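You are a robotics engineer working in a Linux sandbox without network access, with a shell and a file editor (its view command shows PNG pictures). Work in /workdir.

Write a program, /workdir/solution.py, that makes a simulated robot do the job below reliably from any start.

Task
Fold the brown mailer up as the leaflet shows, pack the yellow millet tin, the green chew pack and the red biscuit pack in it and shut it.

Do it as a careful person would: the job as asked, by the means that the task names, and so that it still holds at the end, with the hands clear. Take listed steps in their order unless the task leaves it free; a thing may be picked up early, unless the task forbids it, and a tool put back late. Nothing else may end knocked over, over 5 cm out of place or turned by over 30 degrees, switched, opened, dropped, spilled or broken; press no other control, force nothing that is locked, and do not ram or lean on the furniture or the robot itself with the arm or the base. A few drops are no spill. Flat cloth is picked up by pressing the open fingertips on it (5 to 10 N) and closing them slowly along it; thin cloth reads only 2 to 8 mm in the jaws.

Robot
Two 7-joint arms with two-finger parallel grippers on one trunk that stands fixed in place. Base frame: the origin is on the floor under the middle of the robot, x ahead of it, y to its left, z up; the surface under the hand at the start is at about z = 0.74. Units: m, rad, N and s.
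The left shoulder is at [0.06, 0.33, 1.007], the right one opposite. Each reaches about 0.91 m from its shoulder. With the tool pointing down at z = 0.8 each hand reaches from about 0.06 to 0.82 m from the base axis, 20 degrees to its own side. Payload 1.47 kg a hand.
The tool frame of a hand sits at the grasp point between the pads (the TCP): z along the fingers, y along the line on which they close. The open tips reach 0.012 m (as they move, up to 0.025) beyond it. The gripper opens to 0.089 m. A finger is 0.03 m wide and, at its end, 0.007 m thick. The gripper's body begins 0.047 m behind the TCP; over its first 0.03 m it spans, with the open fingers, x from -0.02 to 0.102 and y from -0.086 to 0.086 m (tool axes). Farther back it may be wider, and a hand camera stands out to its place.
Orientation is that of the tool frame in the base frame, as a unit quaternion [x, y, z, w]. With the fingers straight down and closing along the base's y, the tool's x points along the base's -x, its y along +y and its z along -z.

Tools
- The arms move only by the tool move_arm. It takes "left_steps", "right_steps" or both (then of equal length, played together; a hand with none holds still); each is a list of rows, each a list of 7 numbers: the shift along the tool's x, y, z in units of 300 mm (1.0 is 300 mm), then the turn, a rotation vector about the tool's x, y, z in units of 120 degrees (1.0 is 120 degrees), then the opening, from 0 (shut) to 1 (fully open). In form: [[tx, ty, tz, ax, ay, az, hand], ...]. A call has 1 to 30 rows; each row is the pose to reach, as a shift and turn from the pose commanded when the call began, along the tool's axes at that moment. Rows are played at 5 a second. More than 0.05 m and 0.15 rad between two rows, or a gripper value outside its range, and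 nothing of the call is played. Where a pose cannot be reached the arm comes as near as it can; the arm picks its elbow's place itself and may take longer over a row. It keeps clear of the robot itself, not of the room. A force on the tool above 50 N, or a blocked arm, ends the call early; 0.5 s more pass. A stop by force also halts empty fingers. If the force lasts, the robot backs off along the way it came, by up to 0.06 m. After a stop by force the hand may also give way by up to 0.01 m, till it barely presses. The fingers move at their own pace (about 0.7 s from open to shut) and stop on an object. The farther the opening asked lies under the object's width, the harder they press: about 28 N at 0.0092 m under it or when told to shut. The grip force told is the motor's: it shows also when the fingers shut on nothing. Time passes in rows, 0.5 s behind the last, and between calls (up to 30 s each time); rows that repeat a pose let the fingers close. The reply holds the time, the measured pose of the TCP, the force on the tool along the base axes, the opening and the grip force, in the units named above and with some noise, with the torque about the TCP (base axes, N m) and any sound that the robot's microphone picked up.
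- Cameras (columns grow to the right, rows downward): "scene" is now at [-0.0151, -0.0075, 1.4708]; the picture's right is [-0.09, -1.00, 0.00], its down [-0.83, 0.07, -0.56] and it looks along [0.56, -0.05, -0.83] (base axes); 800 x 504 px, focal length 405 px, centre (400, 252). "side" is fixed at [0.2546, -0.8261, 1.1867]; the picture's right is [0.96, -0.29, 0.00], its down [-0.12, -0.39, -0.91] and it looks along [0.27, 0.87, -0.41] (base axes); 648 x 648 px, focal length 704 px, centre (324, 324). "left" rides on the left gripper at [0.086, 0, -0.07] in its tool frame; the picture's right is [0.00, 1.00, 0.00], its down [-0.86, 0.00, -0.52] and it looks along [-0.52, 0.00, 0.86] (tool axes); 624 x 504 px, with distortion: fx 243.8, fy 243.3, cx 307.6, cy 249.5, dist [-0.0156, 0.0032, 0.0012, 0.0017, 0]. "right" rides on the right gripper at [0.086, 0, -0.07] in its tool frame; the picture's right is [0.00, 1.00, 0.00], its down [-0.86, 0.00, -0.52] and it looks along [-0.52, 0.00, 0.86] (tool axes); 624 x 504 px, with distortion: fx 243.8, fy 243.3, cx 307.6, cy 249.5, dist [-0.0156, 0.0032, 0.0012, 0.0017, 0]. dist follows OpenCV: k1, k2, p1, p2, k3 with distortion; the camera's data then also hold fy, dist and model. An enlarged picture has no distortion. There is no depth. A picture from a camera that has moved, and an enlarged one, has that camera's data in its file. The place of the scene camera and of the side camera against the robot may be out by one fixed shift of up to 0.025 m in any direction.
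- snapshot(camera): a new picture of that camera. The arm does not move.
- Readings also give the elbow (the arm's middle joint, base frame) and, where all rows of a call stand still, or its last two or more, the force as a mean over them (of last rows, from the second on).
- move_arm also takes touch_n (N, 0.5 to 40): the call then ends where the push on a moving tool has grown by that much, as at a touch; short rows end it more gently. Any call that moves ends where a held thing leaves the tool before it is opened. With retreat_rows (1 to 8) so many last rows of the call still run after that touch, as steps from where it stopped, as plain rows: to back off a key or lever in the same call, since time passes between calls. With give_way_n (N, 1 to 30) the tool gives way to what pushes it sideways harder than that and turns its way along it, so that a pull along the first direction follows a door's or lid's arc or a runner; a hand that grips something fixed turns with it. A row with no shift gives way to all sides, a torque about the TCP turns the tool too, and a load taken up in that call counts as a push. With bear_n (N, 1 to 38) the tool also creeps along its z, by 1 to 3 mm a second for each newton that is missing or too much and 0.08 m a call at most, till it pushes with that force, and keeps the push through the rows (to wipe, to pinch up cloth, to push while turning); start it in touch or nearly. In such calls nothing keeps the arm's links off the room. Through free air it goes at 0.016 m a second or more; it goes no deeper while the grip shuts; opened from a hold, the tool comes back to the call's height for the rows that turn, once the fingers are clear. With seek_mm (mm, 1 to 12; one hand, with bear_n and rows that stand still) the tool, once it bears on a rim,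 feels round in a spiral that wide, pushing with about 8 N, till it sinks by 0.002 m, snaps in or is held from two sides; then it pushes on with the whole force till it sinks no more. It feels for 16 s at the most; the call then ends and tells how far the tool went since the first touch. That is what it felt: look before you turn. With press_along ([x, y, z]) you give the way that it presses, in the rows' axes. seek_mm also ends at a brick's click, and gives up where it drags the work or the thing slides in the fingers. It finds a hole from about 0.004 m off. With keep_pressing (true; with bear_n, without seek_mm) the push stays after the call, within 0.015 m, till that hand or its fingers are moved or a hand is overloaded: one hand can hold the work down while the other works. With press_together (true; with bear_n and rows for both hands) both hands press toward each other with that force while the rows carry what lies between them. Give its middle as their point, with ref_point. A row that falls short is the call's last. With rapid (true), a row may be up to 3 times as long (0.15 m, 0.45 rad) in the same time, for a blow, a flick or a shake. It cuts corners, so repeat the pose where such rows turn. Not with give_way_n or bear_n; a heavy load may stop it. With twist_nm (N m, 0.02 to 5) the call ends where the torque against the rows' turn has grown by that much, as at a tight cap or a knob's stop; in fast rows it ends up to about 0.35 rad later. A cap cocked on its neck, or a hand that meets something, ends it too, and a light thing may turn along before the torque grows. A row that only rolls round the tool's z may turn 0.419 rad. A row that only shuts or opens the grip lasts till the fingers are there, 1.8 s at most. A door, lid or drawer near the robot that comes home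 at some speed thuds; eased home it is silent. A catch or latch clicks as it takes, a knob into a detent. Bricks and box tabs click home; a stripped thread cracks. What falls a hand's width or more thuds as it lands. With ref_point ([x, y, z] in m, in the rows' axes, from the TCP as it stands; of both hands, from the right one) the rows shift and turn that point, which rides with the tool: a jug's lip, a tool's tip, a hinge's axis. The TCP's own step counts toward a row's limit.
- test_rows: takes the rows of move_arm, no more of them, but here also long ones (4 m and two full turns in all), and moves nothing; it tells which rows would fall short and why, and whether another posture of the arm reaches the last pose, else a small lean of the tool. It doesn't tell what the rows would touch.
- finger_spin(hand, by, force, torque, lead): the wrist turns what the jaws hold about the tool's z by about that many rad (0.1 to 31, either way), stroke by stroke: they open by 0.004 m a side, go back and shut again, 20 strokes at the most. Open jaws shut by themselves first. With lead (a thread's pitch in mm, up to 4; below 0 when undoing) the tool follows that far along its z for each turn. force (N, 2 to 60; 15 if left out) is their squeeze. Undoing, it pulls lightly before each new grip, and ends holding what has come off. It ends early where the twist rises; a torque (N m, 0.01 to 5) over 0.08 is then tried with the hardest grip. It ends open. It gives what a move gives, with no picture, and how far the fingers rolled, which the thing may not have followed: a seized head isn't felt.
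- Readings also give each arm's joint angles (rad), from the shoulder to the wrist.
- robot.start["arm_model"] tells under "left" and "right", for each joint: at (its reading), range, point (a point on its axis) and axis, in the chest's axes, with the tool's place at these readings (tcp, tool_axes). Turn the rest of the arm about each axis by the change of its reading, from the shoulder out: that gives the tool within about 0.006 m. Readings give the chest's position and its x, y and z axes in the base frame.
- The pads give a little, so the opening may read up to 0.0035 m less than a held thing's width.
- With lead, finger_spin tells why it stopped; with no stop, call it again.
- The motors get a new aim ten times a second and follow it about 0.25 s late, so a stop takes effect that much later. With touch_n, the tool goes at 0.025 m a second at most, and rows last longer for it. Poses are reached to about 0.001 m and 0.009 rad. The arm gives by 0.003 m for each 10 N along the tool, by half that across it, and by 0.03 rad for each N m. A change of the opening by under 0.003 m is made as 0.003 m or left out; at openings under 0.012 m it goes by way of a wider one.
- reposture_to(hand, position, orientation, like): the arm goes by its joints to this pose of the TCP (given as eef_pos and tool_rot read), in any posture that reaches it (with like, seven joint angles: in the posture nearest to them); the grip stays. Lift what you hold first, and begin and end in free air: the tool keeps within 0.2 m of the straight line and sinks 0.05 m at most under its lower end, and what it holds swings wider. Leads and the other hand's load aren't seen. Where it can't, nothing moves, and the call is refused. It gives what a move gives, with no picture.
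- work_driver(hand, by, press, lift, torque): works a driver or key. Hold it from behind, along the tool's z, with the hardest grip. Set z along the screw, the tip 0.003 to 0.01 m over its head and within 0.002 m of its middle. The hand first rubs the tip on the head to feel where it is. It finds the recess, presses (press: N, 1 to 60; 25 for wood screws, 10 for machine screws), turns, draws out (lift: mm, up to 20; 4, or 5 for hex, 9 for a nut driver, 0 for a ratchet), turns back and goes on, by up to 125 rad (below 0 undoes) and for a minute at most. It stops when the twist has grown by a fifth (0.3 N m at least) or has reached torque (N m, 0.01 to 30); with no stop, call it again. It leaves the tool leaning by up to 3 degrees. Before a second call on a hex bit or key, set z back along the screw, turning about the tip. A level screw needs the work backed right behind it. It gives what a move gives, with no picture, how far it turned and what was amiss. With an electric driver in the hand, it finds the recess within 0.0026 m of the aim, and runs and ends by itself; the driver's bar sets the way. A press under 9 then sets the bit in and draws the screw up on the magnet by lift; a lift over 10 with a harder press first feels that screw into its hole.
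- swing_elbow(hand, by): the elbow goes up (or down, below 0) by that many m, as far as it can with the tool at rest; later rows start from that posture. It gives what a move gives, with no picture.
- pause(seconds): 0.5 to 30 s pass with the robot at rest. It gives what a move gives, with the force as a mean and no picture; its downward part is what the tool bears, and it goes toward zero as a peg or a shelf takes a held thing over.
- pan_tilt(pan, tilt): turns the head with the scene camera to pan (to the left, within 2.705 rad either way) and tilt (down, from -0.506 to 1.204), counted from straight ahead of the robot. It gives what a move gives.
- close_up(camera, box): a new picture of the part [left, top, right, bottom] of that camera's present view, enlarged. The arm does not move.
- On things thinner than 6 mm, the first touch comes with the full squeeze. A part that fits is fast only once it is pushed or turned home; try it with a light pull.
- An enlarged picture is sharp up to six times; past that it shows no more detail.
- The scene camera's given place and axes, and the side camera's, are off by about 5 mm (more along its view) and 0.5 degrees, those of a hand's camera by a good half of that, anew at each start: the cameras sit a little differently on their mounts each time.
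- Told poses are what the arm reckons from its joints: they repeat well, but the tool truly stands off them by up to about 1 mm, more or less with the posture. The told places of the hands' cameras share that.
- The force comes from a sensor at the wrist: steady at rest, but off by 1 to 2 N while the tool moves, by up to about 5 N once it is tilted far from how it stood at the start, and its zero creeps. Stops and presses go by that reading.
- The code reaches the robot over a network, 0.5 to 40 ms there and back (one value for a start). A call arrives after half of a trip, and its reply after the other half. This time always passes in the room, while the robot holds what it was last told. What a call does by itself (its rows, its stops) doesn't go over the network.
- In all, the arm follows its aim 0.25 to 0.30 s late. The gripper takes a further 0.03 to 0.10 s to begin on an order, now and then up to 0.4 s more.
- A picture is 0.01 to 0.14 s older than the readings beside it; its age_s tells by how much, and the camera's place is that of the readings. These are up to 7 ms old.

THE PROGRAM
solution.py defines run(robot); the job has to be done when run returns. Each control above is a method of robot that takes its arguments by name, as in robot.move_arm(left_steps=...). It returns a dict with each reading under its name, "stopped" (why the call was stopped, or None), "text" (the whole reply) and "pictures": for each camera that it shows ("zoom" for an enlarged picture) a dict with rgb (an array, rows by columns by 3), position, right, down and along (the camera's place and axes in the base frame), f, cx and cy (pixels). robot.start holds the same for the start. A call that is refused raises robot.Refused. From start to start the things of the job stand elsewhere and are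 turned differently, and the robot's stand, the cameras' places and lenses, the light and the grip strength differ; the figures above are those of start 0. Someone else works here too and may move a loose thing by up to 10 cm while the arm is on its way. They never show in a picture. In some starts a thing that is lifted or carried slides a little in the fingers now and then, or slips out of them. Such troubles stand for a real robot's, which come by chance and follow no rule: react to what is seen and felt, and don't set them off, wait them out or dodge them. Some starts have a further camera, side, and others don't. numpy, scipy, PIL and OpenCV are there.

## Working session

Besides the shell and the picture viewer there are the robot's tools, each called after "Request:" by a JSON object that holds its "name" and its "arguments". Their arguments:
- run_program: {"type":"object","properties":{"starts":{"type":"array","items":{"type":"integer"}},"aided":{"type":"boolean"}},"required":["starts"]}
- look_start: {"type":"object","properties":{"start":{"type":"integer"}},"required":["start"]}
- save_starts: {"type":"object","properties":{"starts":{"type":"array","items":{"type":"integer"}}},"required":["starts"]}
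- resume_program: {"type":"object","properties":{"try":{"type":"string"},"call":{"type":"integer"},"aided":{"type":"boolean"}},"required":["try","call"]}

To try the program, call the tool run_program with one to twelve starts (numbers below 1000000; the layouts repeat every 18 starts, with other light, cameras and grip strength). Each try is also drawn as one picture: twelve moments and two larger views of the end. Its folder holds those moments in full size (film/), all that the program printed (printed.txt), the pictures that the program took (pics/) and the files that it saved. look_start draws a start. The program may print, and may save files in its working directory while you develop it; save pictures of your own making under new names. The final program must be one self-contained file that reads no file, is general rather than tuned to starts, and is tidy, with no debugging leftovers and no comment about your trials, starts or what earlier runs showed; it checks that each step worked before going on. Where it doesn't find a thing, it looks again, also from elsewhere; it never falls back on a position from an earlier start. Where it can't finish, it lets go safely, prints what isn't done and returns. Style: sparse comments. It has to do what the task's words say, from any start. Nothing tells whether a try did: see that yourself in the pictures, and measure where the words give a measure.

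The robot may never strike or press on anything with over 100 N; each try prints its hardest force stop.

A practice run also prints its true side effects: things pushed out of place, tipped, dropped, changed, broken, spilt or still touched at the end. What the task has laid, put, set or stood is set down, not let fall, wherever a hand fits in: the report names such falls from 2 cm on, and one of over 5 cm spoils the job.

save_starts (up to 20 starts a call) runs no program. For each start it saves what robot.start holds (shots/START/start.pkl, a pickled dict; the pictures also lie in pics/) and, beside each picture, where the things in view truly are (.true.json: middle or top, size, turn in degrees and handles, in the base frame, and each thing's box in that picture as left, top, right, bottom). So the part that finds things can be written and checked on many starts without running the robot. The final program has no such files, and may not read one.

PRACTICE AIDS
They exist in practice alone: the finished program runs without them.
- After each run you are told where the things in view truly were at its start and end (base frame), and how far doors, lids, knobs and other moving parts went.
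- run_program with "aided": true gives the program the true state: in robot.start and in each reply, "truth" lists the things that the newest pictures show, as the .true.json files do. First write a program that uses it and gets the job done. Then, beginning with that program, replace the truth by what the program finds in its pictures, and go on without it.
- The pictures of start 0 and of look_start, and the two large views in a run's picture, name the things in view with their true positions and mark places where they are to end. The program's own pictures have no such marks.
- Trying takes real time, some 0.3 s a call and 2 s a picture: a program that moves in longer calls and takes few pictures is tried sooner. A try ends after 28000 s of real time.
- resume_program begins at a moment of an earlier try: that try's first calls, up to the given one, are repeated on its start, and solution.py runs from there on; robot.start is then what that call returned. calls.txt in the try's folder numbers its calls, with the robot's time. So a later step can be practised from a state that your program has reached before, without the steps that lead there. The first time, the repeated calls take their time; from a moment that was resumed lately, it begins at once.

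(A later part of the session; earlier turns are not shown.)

Request:
{"name": "run_program", "arguments": {"starts": [911,912,913,914,915,917]}}

```text
start 911: the program ran to its end; ended at 892 s after 470 calls; force stops 0; side effects: none; picture: runs/094_start911/film.png
truly, at the start (base frame, m): brown mailer middle [0.44, 0.008, 0.741], turned -55.0 degrees; yellow millet tin middle [0.463, 0.267, 0.748], turned 148.0 degrees; brown mailer inside top [0.443, 0.01, 0.743], turned -55.0 degrees; green chew pack middle [0.627, -0.217, 0.748], turned 3.0 degrees; red biscuit pack middle [0.607, -0.368, 0.748], turned -84.0 degrees; brown mailer left back ear middle [0.444, 0.156, 0.741], turned to 0.0 degrees (shut 90.0, open 0.0); brown mailer back wall middle [0.514, 0.058, 0.741], turned to -0.0 degrees (shut 90.0, open 0.0); brown mailer left outer wall middle [0.365, 0.116, 0.741], turned to -0.0 degrees (shut 90.0, open 0.0); brown mailer left wall top middle [0.345, 0.146, 0.741], turned to 0.0 degrees (shut 90.0, open 0.0); brown mailer left lid wing middle [0.523, 0.2, 0.741], turned to 0.0 degrees (shut 90.0, open 0.0); brown mailer lid middle [0.586, 0.108, 0.741], turned to -0.0 degrees (shut 90.0, open 0.0); brown mailer left inner wall middle [0.324, 0.175, 0.741], turned to 0.0 degrees (shut 90.0, open 0.0); brown mailer left front ear middle [0.299, 0.057, 0.741], turned to -0.0 degrees (shut 90.0, open 0.0); brown mailer front wall middle [0.366, -0.043, 0.741], turned to 0.0 degrees (shut 90.0, open 0.0); brown mailer right back ear middle [0.58, -0.041, 0.741], turned to 0.0 degrees (shut 90.0, open 0.0); brown mailer tuck flap middle [0.655, 0.156, 0.741], turned to -0.0 degrees (shut 90.0, open 0.0)
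truly, at the end (base frame, m): brown mailer middle [0.5, 0.0, 0.741], turned -91.0 degrees; yellow millet tin middle [0.5, 0.058, 0.751], turned -36.0 degrees; brown mailer inside top [0.504, 0.0, 0.743], turned -91.0 degrees; green chew pack middle [0.498, -0.063, 0.751], turned 179.0 degrees; red biscuit pack middle [0.498, -0.008, 0.751], turned -1.0 degrees; brown mailer right wall top middle [0.499, -0.095, 0.807], turned to 90.9 degrees (shut 90.0, open 0.0); brown mailer left wall top middle [0.501, 0.096, 0.808], turned to 89.5 degrees (shut 90.0, open 0.0); brown mailer right front ear middle [0.467, -0.094, 0.773], turned to 89.5 degrees (shut 90.0, open 0.0); brown mailer right outer wall middle [0.499, -0.098, 0.775], turned to 89.6 degrees (shut 90.0, open 0.0); brown mailer right lid wing middle [0.499, -0.087, 0.783], turned to 90.1 degrees (shut 90.0, open 0.0); brown mailer right inner wall middle [0.499, -0.091, 0.775], turned to 88.5 degrees (shut 90.0, open 0.0); brown mailer left front ear middle [0.469, 0.096, 0.773], turned to 89.5 degrees (shut 90.0, open 0.0); brown mailer left outer wall middle [0.501, 0.099, 0.775], turned to 89.6 degrees (shut 90.0, open 0.0); brown mailer left lid wing middle [0.501, 0.087, 0.783], turned to 89.9 degrees (shut 90.0, open 0.0); brown mailer right back ear middle [0.53, -0.095, 0.773], turned to 89.5 degrees (shut 90.0, open 0.0); brown mailer left inner wall middle [0.501, 0.092, 0.775], turned to 89.9 degrees (shut 90.0, open 0.0)
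truly, parts that move: brown mailer left back ear turns from 90 (shut) to 0 (open) degrees: 0 at the start, -8.1 to 157 on the way, 89.5 at the end; brown mailer back wall turns from 90 (shut) to 0 (open) degrees: -0 at the start, -0 to 141 on the way, 91.1 at the end; brown mailer left outer wall turns from 90 (shut) to 0 (open) degrees: -0 at the start, -0 to 90.4 on the way, 89.6 at the end; brown mailer left wall top turns from 90 (shut) to 0 (open) degrees: 0 at the start, -0.6 to 93.1 on the way, 89.5 at the end; brown mailer left lid wing turns from 90 (shut) to 0 (open) degrees: 0 at the start, -0.2 to 172 on the way, 89.9 at the end; brown mailer lid turns from 90 (shut) to 0 (open) degrees: -0 at the start, -4.4 to 89.3 on the way, 89.3 at the end; brown mailer left inner wall turns from 90 (shut) to 0 (open) degrees: 0 at the start, 0 to 109.6 on the way, 89.9 at the end; brown mailer left front ear turns from 90 (shut) to 0 (open) degrees: -0 at the start, -9.3 to 169.2 on the way, 89.5 at the end
The mailer is folded, packed and shut.

start 912: the program ran to its end; ended at 851 s after 454 calls; force stops 0; side effects: none; picture: runs/094_start912/film.png
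truly, at the start (base frame, m): brown mailer middle [0.462, 0.098, 0.741], turned -92.0 degrees; yellow millet tin middle [0.645, 0.335, 0.748], turned 94.0 degrees; brown mailer inside top [0.466, 0.097, 0.743], turned -92.0 degrees; green chew pack middle [0.524, -0.31, 0.748], turned -95.0 degrees; red biscuit pack middle [0.674, -0.142, 0.748], turned -121.0 degrees; brown mailer right inner wall middle [0.454, -0.106, 0.741], turned to 0.0 degrees (shut 90.0, open 0.0); brown mailer right wall top middle [0.455, -0.07, 0.741], turned to 0.0 degrees (shut 90.0, open 0.0); brown mailer left front ear middle [0.379, 0.221, 0.741], turned to -0.0 degrees (shut 90.0, open 0.0); brown mailer left outer wall middle [0.467, 0.229, 0.741], turned to -0.0 degrees (shut 90.0, open 0.0); brown mailer left wall top middle [0.469, 0.265, 0.741], turned to 0.0 degrees (shut 90.0, open 0.0); brown mailer front wall middle [0.373, 0.101, 0.741], turned to 0.0 degrees (shut 90.0, open 0.0); brown mailer right outer wall middle [0.457, -0.034, 0.741], turned to -0.0 degrees (shut 90.0, open 0.0); brown mailer left inner wall middle [0.47, 0.301, 0.741], turned to 0.0 degrees (shut 90.0, open 0.0); brown mailer left back ear middle [0.555, 0.214, 0.741], turned to 0.0 degrees (shut 90.0, open 0.0); brown mailer right back ear middle [0.545, -0.026, 0.741], turned to 0.0 degrees (shut 90.0, open 0.0); brown mailer right front ear middle [0.369, -0.019, 0.741], turned to -0.0 degrees (shut 90.0, open 0.0)
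truly, at the end (base frame, m): brown mailer middle [0.511, -0.001, 0.741], turned -89.0 degrees; yellow millet tin middle [0.508, 0.051, 0.751], turned -98.0 degrees; brown mailer inside top [0.515, -0.001, 0.743], turned -89.0 degrees; green chew pack middle [0.508, -0.063, 0.751], turned -2.0 degrees; red biscuit pack middle [0.509, -0.011, 0.751], turned 0.0 degrees; brown mailer right wall top middle [0.512, -0.097, 0.808], turned to 90.4 degrees (shut 90.0, open 0.0); brown mailer left wall top middle [0.51, 0.094, 0.808], turned to 89.7 degrees (shut 90.0, open 0.0); brown mailer right front ear middle [0.48, -0.097, 0.773], turned to 89.5 degrees (shut 90.0, open 0.0); brown mailer right outer wall middle [0.512, -0.1, 0.775], turned to 89.6 degrees (shut 90.0, open 0.0); brown mailer right lid wing middle [0.512, -0.088, 0.782], turned to 90.4 degrees (shut 90.0, open 0.0); brown mailer right inner wall middle [0.512, -0.093, 0.775], turned to 89.0 degrees (shut 90.0, open 0.0); brown mailer left front ear middle [0.478, 0.093, 0.773], turned to 89.5 degrees (shut 90.0, open 0.0); brown mailer left outer wall middle [0.51, 0.097, 0.775], turned to 89.6 degrees (shut 90.0, open 0.0); brown mailer left lid wing middle [0.51, 0.086, 0.782], turned to 89.4 degrees (shut 90.0, open 0.0); brown mailer right back ear middle [0.543, -0.096, 0.773], turned to 89.5 degrees (shut 90.0, open 0.0); brown mailer left inner wall middle [0.51, 0.09, 0.775], turned to 89.7 degrees (shut 90.0, open 0.0)
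truly, parts that move: brown mailer right inner wall turns from 90 (shut) to 0 (open) degrees: 0 at the start, 0 to 108 on the way, 89 at the end; brown mailer right wall top turns from 90 (shut) to 0 (open) degrees: 0 at the start, 0 to 99.4 on the way, 90.4 at the end; brown mailer left front ear turns from 90 (shut) to 0 (open) degrees: -0 at the start, -14.5 to 169.5 on the way, 89.5 at the end; brown mailer left outer wall turns from 90 (shut) to 0 (open) degrees: -0 at the start, -0 to 90.4 on the way, 89.6 at the end; brown mailer left wall top turns from 90 (shut) to 0 (open) degrees: 0 at the start, -0.6 to 96.7 on the way, 89.7 at the end; brown mailer front wall turns from 90 (shut) to 0 (open) degrees: 0 at the start, 0 to 144.1 on the way, 89.2 at the end; brown mailer right outer wall turns from 90 (shut) to 0 (open) degrees: -0 at the start, -0.1 to 90.4 on the way, 89.6 at the end; brown mailer left inner wall turns from 90 (shut) to 0 (open) degrees: 0 at the start, 0 to 109.6 on the way, 89.7 at the end
The mailer is folded, packed and shut.

start 913: the program ran to its end; ended at 832 s after 428 calls; force stops 0; side effects: none; picture: runs/094_start913/film.png
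truly, at the start (base frame, m): brown mailer middle [0.467, -0.12, 0.741], turned -88.0 degrees; yellow millet tin middle [0.666, 0.159, 0.748], turned 112.0 degrees; brown mailer inside top [0.471, -0.12, 0.743], turned -88.0 degrees; green chew pack middle [0.511, -0.449, 0.748], turned 156.0 degrees; red biscuit pack middle [0.633, -0.32, 0.748], turned -28.0 degrees; brown mailer left outer wall middle [0.463, 0.012, 0.741], turned to -0.0 degrees (shut 90.0, open 0.0); brown mailer left wall top middle [0.462, 0.048, 0.741], turned to 0.0 degrees (shut 90.0, open 0.0); brown mailer left back ear middle [0.552, 0.003, 0.741], turned to 0.0 degrees (shut 90.0, open 0.0); brown mailer left inner wall middle [0.461, 0.084, 0.741], turned to 0.0 degrees (shut 90.0, open 0.0); brown mailer right front ear middle [0.383, -0.242, 0.741], turned to -0.0 degrees (shut 90.0, open 0.0); brown mailer left front ear middle [0.376, -0.002, 0.741], turned to -0.0 degrees (shut 90.0, open 0.0); brown mailer right wall top middle [0.472, -0.288, 0.741], turned to 0.0 degrees (shut 90.0, open 0.0); brown mailer right outer wall middle [0.471, -0.251, 0.741], turned to -0.0 degrees (shut 90.0, open 0.0); brown mailer right inner wall middle [0.474, -0.323, 0.741], turned to 0.0 degrees (shut 90.0, open 0.0); brown mailer back wall middle [0.557, -0.117, 0.741], turned to -0.0 degrees (shut 90.0, open 0.0); brown mailer left lid wing middle [0.641, -0.003, 0.741], turned to 0.0 degrees (shut 90.0, open 0.0)
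truly, at the end (base frame, m): brown mailer middle [0.505, 0.001, 0.741], turned -90.0 degrees; yellow millet tin middle [0.506, 0.055, 0.751], turned -67.0 degrees; brown mailer inside top [0.509, 0.001, 0.743], turned -90.0 degrees; green chew pack middle [0.507, -0.058, 0.751], turned -1.0 degrees; red biscuit pack middle [0.506, -0.007, 0.751], turned 180.0 degrees; brown mailer right wall top middle [0.506, -0.094, 0.808], turned to 90.3 degrees (shut 90.0, open 0.0); brown mailer left wall top middle [0.505, 0.097, 0.808], turned to 88.7 degrees (shut 90.0, open 0.0); brown mailer right front ear middle [0.474, -0.094, 0.773], turned to 89.5 degrees (shut 90.0, open 0.0); brown mailer right outer wall middle [0.506, -0.097, 0.775], turned to 89.6 degrees (shut 90.0, open 0.0); brown mailer right lid wing middle [0.506, -0.086, 0.783], turned to 90.1 degrees (shut 90.0, open 0.0); brown mailer right inner wall middle [0.506, -0.09, 0.775], turned to 89.1 degrees (shut 90.0, open 0.0); brown mailer left front ear middle [0.473, 0.096, 0.773], turned to 89.5 degrees (shut 90.0, open 0.0); brown mailer left outer wall middle [0.505, 0.1, 0.775], turned to 89.6 degrees (shut 90.0, open 0.0); brown mailer left lid wing middle [0.505, 0.088, 0.783], turned to 89.7 degrees (shut 90.0, open 0.0); brown mailer left inner wall middle [0.505, 0.093, 0.775], turned to 90.7 degrees (shut 90.0, open 0.0); brown mailer right back ear middle [0.537, -0.094, 0.773], turned to 89.5 degrees (shut 90.0, open 0.0)
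truly, parts that move: brown mailer left outer wall turns from 90 (shut) to 0 (open) degrees: -0 at the start, -0 to 90.4 on the way, 89.6 at the end; brown mailer left wall top turns from 90 (shut) to 0 (open) degrees: 0 at the start, -0.6 to 94.5 on the way, 88.7 at the end; brown mailer left back ear turns from 90 (shut) to 0 (open) degrees: 0 at the start, -13.9 to 159.4 on the way, 89.5 at the end; brown mailer left inner wall turns from 90 (shut) to 0 (open) degrees: 0 at the start, 0 to 109.7 on the way, 90.7 at the end; brown mailer right front ear turns from 90 (shut) to 0 (open) degrees: -0 at the start, -14.4 to 167.8 on the way, 89.5 at the end; brown mailer left front ear turns from 90 (shut) to 0 (open) degrees: -0 at the start, -14.4 to 168.3 on the way, 89.5 at the end; brown mailer right wall top turns from 90 (shut) to 0 (open) degrees: 0 at the start, 0 to 99.4 on the way, 90.3 at the end; brown mailer right outer wall turns from 90 (shut) to 0 (open) degrees: -0 at the start, -0 to 90.4 on the way, 89.6 at the end
The mailer is folded, packed and shut.

start 914: the program ran to its end; ended at 869 s after 457 calls; force stops 0; side effects: none; picture: runs/094_start914/film.png
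truly, at the start (base frame, m): brown mailer middle [0.541, 0.049, 0.741], turned -20.0 degrees; yellow millet tin middle [0.503, 0.408, 0.748], turned 16.0 degrees; brown mailer inside top [0.542, 0.053, 0.743], turned -20.0 degrees; green chew pack middle [0.591, -0.259, 0.748], turned 139.0 degrees; red biscuit pack middle [0.686, -0.194, 0.748], turned 99.0 degrees; brown mailer left lid wing middle [0.496, 0.254, 0.741], turned to 0.0 degrees (shut 90.0, open 0.0); brown mailer left back ear middle [0.458, 0.173, 0.741], turned to 0.0 degrees (shut 90.0, open 0.0); brown mailer lid middle [0.601, 0.216, 0.741], turned to -0.0 degrees (shut 90.0, open 0.0); brown mailer back wall middle [0.571, 0.134, 0.741], turned to -0.0 degrees (shut 90.0, open 0.0); brown mailer left outer wall middle [0.417, 0.093, 0.741], turned to -0.0 degrees (shut 90.0, open 0.0); brown mailer left wall top middle [0.383, 0.106, 0.741], turned to 0.0 degrees (shut 90.0, open 0.0); brown mailer tuck flap middle [0.629, 0.296, 0.741], turned to -0.0 degrees (shut 90.0, open 0.0); brown mailer left inner wall middle [0.349, 0.118, 0.741], turned to 0.0 degrees (shut 90.0, open 0.0); brown mailer right lid wing middle [0.706, 0.179, 0.741], turned to 0.0 degrees (shut 90.0, open 0.0); brown mailer left front ear middle [0.398, 0.007, 0.741], turned to -0.0 degrees (shut 90.0, open 0.0); brown mailer right back ear middle [0.684, 0.092, 0.741], turned to 0.0 degrees (shut 90.0, open 0.0)
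truly, at the end (base frame, m): brown mailer middle [0.505, 0.001, 0.741], turned -90.0 degrees; yellow millet tin middle [0.501, 0.057, 0.751], turned -171.0 degrees; brown mailer inside top [0.509, 0.001, 0.743], turned -90.0 degrees; green chew pack middle [0.5, -0.064, 0.751], turned 1.0 degrees; red biscuit pack middle [0.502, -0.009, 0.751], turned -180.0 degrees; brown mailer right wall top middle [0.506, -0.094, 0.807], turned to 91.3 degrees (shut 90.0, open 0.0); brown mailer left wall top middle [0.504, 0.096, 0.808], turned to 89.0 degrees (shut 90.0, open 0.0); brown mailer right front ear middle [0.474, -0.094, 0.773], turned to 89.5 degrees (shut 90.0, open 0.0); brown mailer right outer wall middle [0.506, -0.097, 0.775], turned to 89.6 degrees (shut 90.0, open 0.0); brown mailer right lid wing middle [0.506, -0.086, 0.782], turned to 89.5 degrees (shut 90.0, open 0.0); brown mailer right inner wall middle [0.506, -0.09, 0.775], turned to 88.1 degrees (shut 90.0, open 0.0); brown mailer left front ear middle [0.472, 0.096, 0.773], turned to 89.5 degrees (shut 90.0, open 0.0); brown mailer left outer wall middle [0.504, 0.1, 0.775], turned to 89.6 degrees (shut 90.0, open 0.0); brown mailer left lid wing middle [0.505, 0.088, 0.782], turned to 90.2 degrees (shut 90.0, open 0.0); brown mailer right back ear middle [0.536, -0.094, 0.773], turned to 89.5 degrees (shut 90.0, open 0.0); brown mailer left inner wall middle [0.504, 0.093, 0.775], turned to 90.4 degrees (shut 90.0, open 0.0)
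truly, parts that move: brown mailer left lid wing turns from 90 (shut) to 0 (open) degrees: 0 at the start, -0.1 to 172 on the way, 90.2 at the end; brown mailer left back ear turns from 90 (shut) to 0 (open) degrees: 0 at the start, -9.6 to 159.5 on the way, 89.5 at the end; brown mailer lid turns from 90 (shut) to 0 (open) degrees: -0 at the start, -4.3 to 90.1 on the way, 90.1 at the end; brown mailer back wall turns from 90 (shut) to 0 (open) degrees: -0 at the start, -0 to 141.7 on the way, 91.1 at the end; brown mailer left outer wall turns from 90 (shut) to 0 (open) degrees: -0 at the start, -0.1 to 90.4 on the way, 89.6 at the end; brown mailer left wall top turns from 90 (shut) to 0 (open) degrees: 0 at the start, -0.6 to 96.4 on the way, 89 at the end; brown mailer tuck flap turns from 90 (shut) to 0 (open) degrees: -0 at the start, -0 to 125.1 on the way, 89.5 at the end; brown mailer left inner wall turns from 90 (shut) to 0 (open) degrees: 0 at the start, 0 to 109.6 on the way, 90.4 at the end
The mailer is folded, packed and shut.

start 915: the program ran to its end; ended at 819 s after 436 calls; force stops 0; side effects: none; picture: runs/094_start915/film.png
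truly, at the start (base frame, m): brown mailer middle [0.422, -0.068, 0.741], turned -81.0 degrees; yellow millet tin middle [0.531, 0.177, 0.748], turned -142.0 degrees; brown mailer inside top [0.426, -0.067, 0.743], turned -81.0 degrees; green chew pack middle [0.317, -0.425, 0.748], turned 71.0 degrees; red biscuit pack middle [0.643, -0.36, 0.748], turned -33.0 degrees; brown mailer right inner wall middle [0.456, -0.269, 0.741], turned to 0.0 degrees (shut 90.0, open 0.0); brown mailer right wall top middle [0.45, -0.233, 0.741], turned to 0.0 degrees (shut 90.0, open 0.0); brown mailer left lid wing middle [0.579, 0.071, 0.741], turned to 0.0 degrees (shut 90.0, open 0.0); brown mailer right outer wall middle [0.444, -0.198, 0.741], turned to -0.0 degrees (shut 90.0, open 0.0); brown mailer left back ear middle [0.49, 0.065, 0.741], turned to 0.0 degrees (shut 90.0, open 0.0); brown mailer lid middle [0.597, -0.039, 0.741], turned to -0.0 degrees (shut 90.0, open 0.0); brown mailer back wall middle [0.511, -0.053, 0.741], turned to -0.0 degrees (shut 90.0, open 0.0); brown mailer right front ear middle [0.355, -0.201, 0.741], turned to -0.0 degrees (shut 90.0, open 0.0); brown mailer right back ear middle [0.529, -0.172, 0.741], turned to 0.0 degrees (shut 90.0, open 0.0); brown mailer tuck flap middle [0.681, -0.025, 0.741], turned to -0.0 degrees (shut 90.0, open 0.0); brown mailer left outer wall middle [0.401, 0.062, 0.741], turned to -0.0 degrees (shut 90.0, open 0.0)
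truly, at the end (base frame, m): brown mailer middle [0.497, -0.003, 0.741], turned -90.0 degrees; yellow millet tin middle [0.501, 0.05, 0.751], turned 43.0 degrees; brown mailer inside top [0.501, -0.003, 0.743], turned -90.0 degrees; green chew pack middle [0.499, -0.065, 0.751], turned 178.0 degrees; red biscuit pack middle [0.502, -0.012, 0.751], turned 179.0 degrees; brown mailer right wall top middle [0.497, -0.098, 0.808], turned to 89.8 degrees (shut 90.0, open 0.0); brown mailer left wall top middle [0.497, 0.092, 0.808], turned to 89.7 degrees (shut 90.0, open 0.0); brown mailer right front ear middle [0.466, -0.098, 0.773], turned to 89.5 degrees (shut 90.0, open 0.0); brown mailer right outer wall middle [0.497, -0.102, 0.775], turned to 89.6 degrees (shut 90.0, open 0.0); brown mailer right lid wing middle [0.497, -0.09, 0.783], turned to 89.9 degrees (shut 90.0, open 0.0); brown mailer right inner wall middle [0.497, -0.094, 0.775], turned to 89.5 degrees (shut 90.0, open 0.0); brown mailer right back ear middle [0.528, -0.098, 0.773], turned to 89.5 degrees (shut 90.0, open 0.0); brown mailer left front ear middle [0.466, 0.092, 0.773], turned to 89.5 degrees (shut 90.0, open 0.0); brown mailer left lid wing middle [0.498, 0.084, 0.783], turned to 89.4 degrees (shut 90.0, open 0.0); brown mailer left outer wall middle [0.497, 0.095, 0.775], turned to 89.6 degrees (shut 90.0, open 0.0); brown mailer left inner wall middle [0.497, 0.088, 0.775], turned to 89.7 degrees (shut 90.0, open 0.0)
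truly, parts that move: brown mailer right inner wall turns from 90 (shut) to 0 (open) degrees: 0 at the start, -0.1 to 107.6 on the way, 89.5 at the end; brown mailer right wall top turns from 90 (shut) to 0 (open) degrees: 0 at the start, 0 to 99.1 on the way, 89.8 at the end; brown mailer left lid wing turns from 90 (shut) to 0 (open) degrees: 0 at the start, 0 to 171.8 on the way, 89.4 at the end; brown mailer right outer wall turns from 90 (shut) to 0 (open) degrees: -0 at the start, -0 to 90.4 on the way, 89.6 at the end; brown mailer left back ear turns from 90 (shut) to 0 (open) degrees: 0 at the start, -12.9 to 158.9 on the way, 89.5 at the end; brown mailer lid turns from 90 (shut) to 0 (open) degrees: -0 at the start, -4.5 to 88.6 on the way, 88.6 at the end; brown mailer back wall turns from 90 (shut) to 0 (open) degrees: -0 at the start, -0 to 143.2 on the way, 91.1 at the end; brown mailer right front ear turns from 90 (shut) to 0 (open) degrees: -0 at the start, -16 to 167.6 on the way, 89.5 at the end
packing the yellow millet tin: stopped in row 5 (left hand): the held thing left the tool; the commanded pose is now the measured one
The mailer is folded, packed and shut.

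start 917: the program ran to its end; ended at 882 s after 459 calls; force stops 0; side effects: none; picture: runs/094_start917/film.png
truly, at the start (base frame, m): brown mailer middle [0.478, 0.013, 0.741], turned -70.0 degrees; yellow millet tin middle [0.515, 0.312, 0.748], turned 160.0 degrees; brown mailer inside top [0.482, 0.015, 0.743], turned -70.0 degrees; green chew pack middle [0.419, -0.412, 0.748], turned -164.0 degrees; red biscuit pack middle [0.619, -0.319, 0.748], turned 104.0 degrees; brown mailer right front ear middle [0.437, -0.13, 0.741], turned to -0.0 degrees (shut 90.0, open 0.0); brown mailer right inner wall middle [0.549, -0.177, 0.741], turned to 0.0 degrees (shut 90.0, open 0.0); brown mailer right wall top middle [0.537, -0.144, 0.741], turned to 0.0 degrees (shut 90.0, open 0.0); brown mailer right outer wall middle [0.524, -0.11, 0.741], turned to -0.0 degrees (shut 90.0, open 0.0); brown mailer left outer wall middle [0.433, 0.137, 0.741], turned to -0.0 degrees (shut 90.0, open 0.0); brown mailer left wall top middle [0.42, 0.171, 0.741], turned to 0.0 degrees (shut 90.0, open 0.0); brown mailer left back ear middle [0.519, 0.157, 0.741], turned to 0.0 degrees (shut 90.0, open 0.0); brown mailer left front ear middle [0.354, 0.095, 0.741], turned to -0.0 degrees (shut 90.0, open 0.0); brown mailer back wall middle [0.562, 0.045, 0.741], turned to -0.0 degrees (shut 90.0, open 0.0); brown mailer front wall middle [0.395, -0.018, 0.741], turned to 0.0 degrees (shut 90.0, open 0.0); brown mailer left inner wall middle [0.408, 0.204, 0.741], turned to 0.0 degrees (shut 90.0, open 0.0)
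truly, at the end (base frame, m): brown mailer middle [0.506, -0.001, 0.741], turned -90.0 degrees; yellow millet tin middle [0.506, 0.052, 0.751], turned -19.0 degrees; brown mailer inside top [0.51, -0.001, 0.743], turned -90.0 degrees; green chew pack middle [0.505, -0.061, 0.751], turned 180.0 degrees; red biscuit pack middle [0.505, -0.01, 0.751], turned -180.0 degrees; brown mailer right wall top middle [0.506, -0.097, 0.808], turned to 89.9 degrees (shut 90.0, open 0.0); brown mailer left wall top middle [0.505, 0.094, 0.808], turned to 88.2 degrees (shut 90.0, open 0.0); brown mailer right front ear middle [0.475, -0.097, 0.773], turned to 89.5 degrees (shut 90.0, open 0.0); brown mailer right outer wall middle [0.506, -0.1, 0.775], turned to 89.6 degrees (shut 90.0, open 0.0); brown mailer right lid wing middle [0.507, -0.088, 0.782], turned to 90.0 degrees (shut 90.0, open 0.0); brown mailer right inner wall middle [0.506, -0.093, 0.775], turned to 89.4 degrees (shut 90.0, open 0.0); brown mailer left front ear middle [0.473, 0.093, 0.773], turned to 89.5 degrees (shut 90.0, open 0.0); brown mailer left outer wall middle [0.505, 0.097, 0.775], turned to 89.6 degrees (shut 90.0, open 0.0); brown mailer right back ear middle [0.537, -0.096, 0.773], turned to 89.5 degrees (shut 90.0, open 0.0); brown mailer left lid wing middle [0.506, 0.086, 0.782], turned to 90.0 degrees (shut 90.0, open 0.0); brown mailer left inner wall middle [0.505, 0.09, 0.775], turned to 91.1 degrees (shut 90.0, open 0.0)
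truly, parts that move: brown mailer right front ear turns from 90 (shut) to 0 (open) degrees: -0 at the start, -9.1 to 167.6 on the way, 89.5 at the end; brown mailer right inner wall turns from 90 (shut) to 0 (open) degrees: 0 at the start, -0.1 to 108.1 on the way, 89.4 at the end; brown mailer right wall top turns from 90 (shut) to 0 (open) degrees: 0 at the start, 0 to 99.4 on the way, 89.9 at the end; brown mailer right outer wall turns from 90 (shut) to 0 (open) degrees: -0 at the start, -0 to 90.4 on the way, 89.6 at the end; brown mailer left outer wall turns from 90 (shut) to 0 (open) degrees: -0 at the start, -0 to 90.4 on the way, 89.6 at the end; brown mailer left wall top turns from 90 (shut) to 0 (open) degrees: 0 at the start, -0.6 to 89.8 on the way, 88.2 at the end; brown mailer left back ear turns from 90 (shut) to 0 (open) degrees: 0 at the start, -12.7 to 160.1 on the way, 89.5 at the end; brown mailer left front ear turns from 90 (shut) to 0 (open) degrees: -0 at the start, -9.1 to 167.8 on the way, 89.5 at the end
packing the green chew pack: stopped in row 22 (right hand): the held thing left the tool; the commanded pose is now the measured one
The mailer is folded, packed and shut.
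```

```bash
cd /workdir; python3 - <<'E'
import glob
from PIL import Image, ImageDraw
ds=sorted(glob.glob('runs/094_*'))
W,H=416,336
m=Image.new('RGB',(W*3,H*2))
for i,d in enumerate(ds):
    f=sorted(glob.glob(d+'/pics/*_right.png'))[-1]
    im=Image.open(f).convert('RGB').crop((104,40,520,376)); ImageDraw.Draw(im).text((4,4),d[-8:],fill=(255,0,0))
    m.paste(im,(W*(i%3),H*(i//3)))
m.save('pics/ends094.png')
E
cmp solution.py runs/094_start917/solution.py && cmp solution.py runs/093_start900/solution.py && echo "solution.py is the tested file"
```

```text
solution.py is the tested file
```

View /workdir/pics/ends094.png

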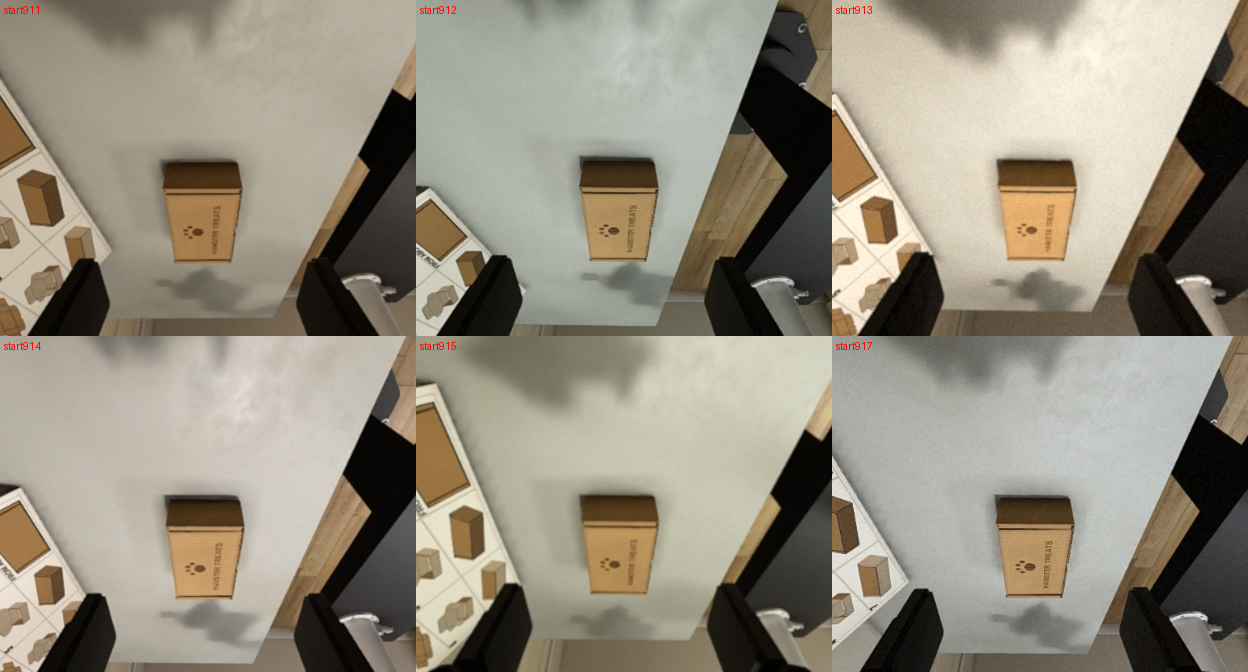

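View /workdir/runs/094_start917/film.png

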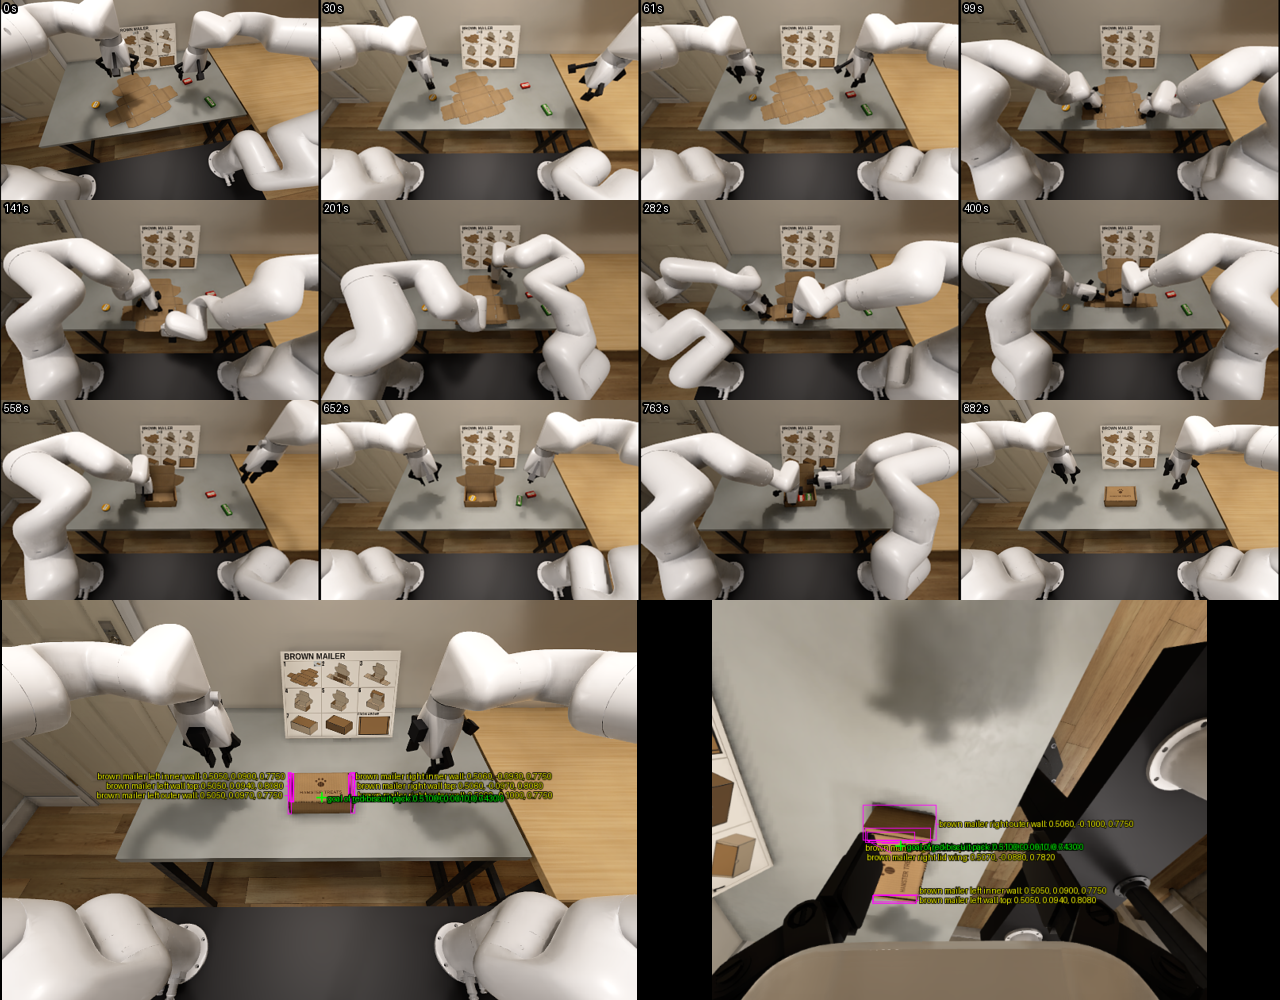

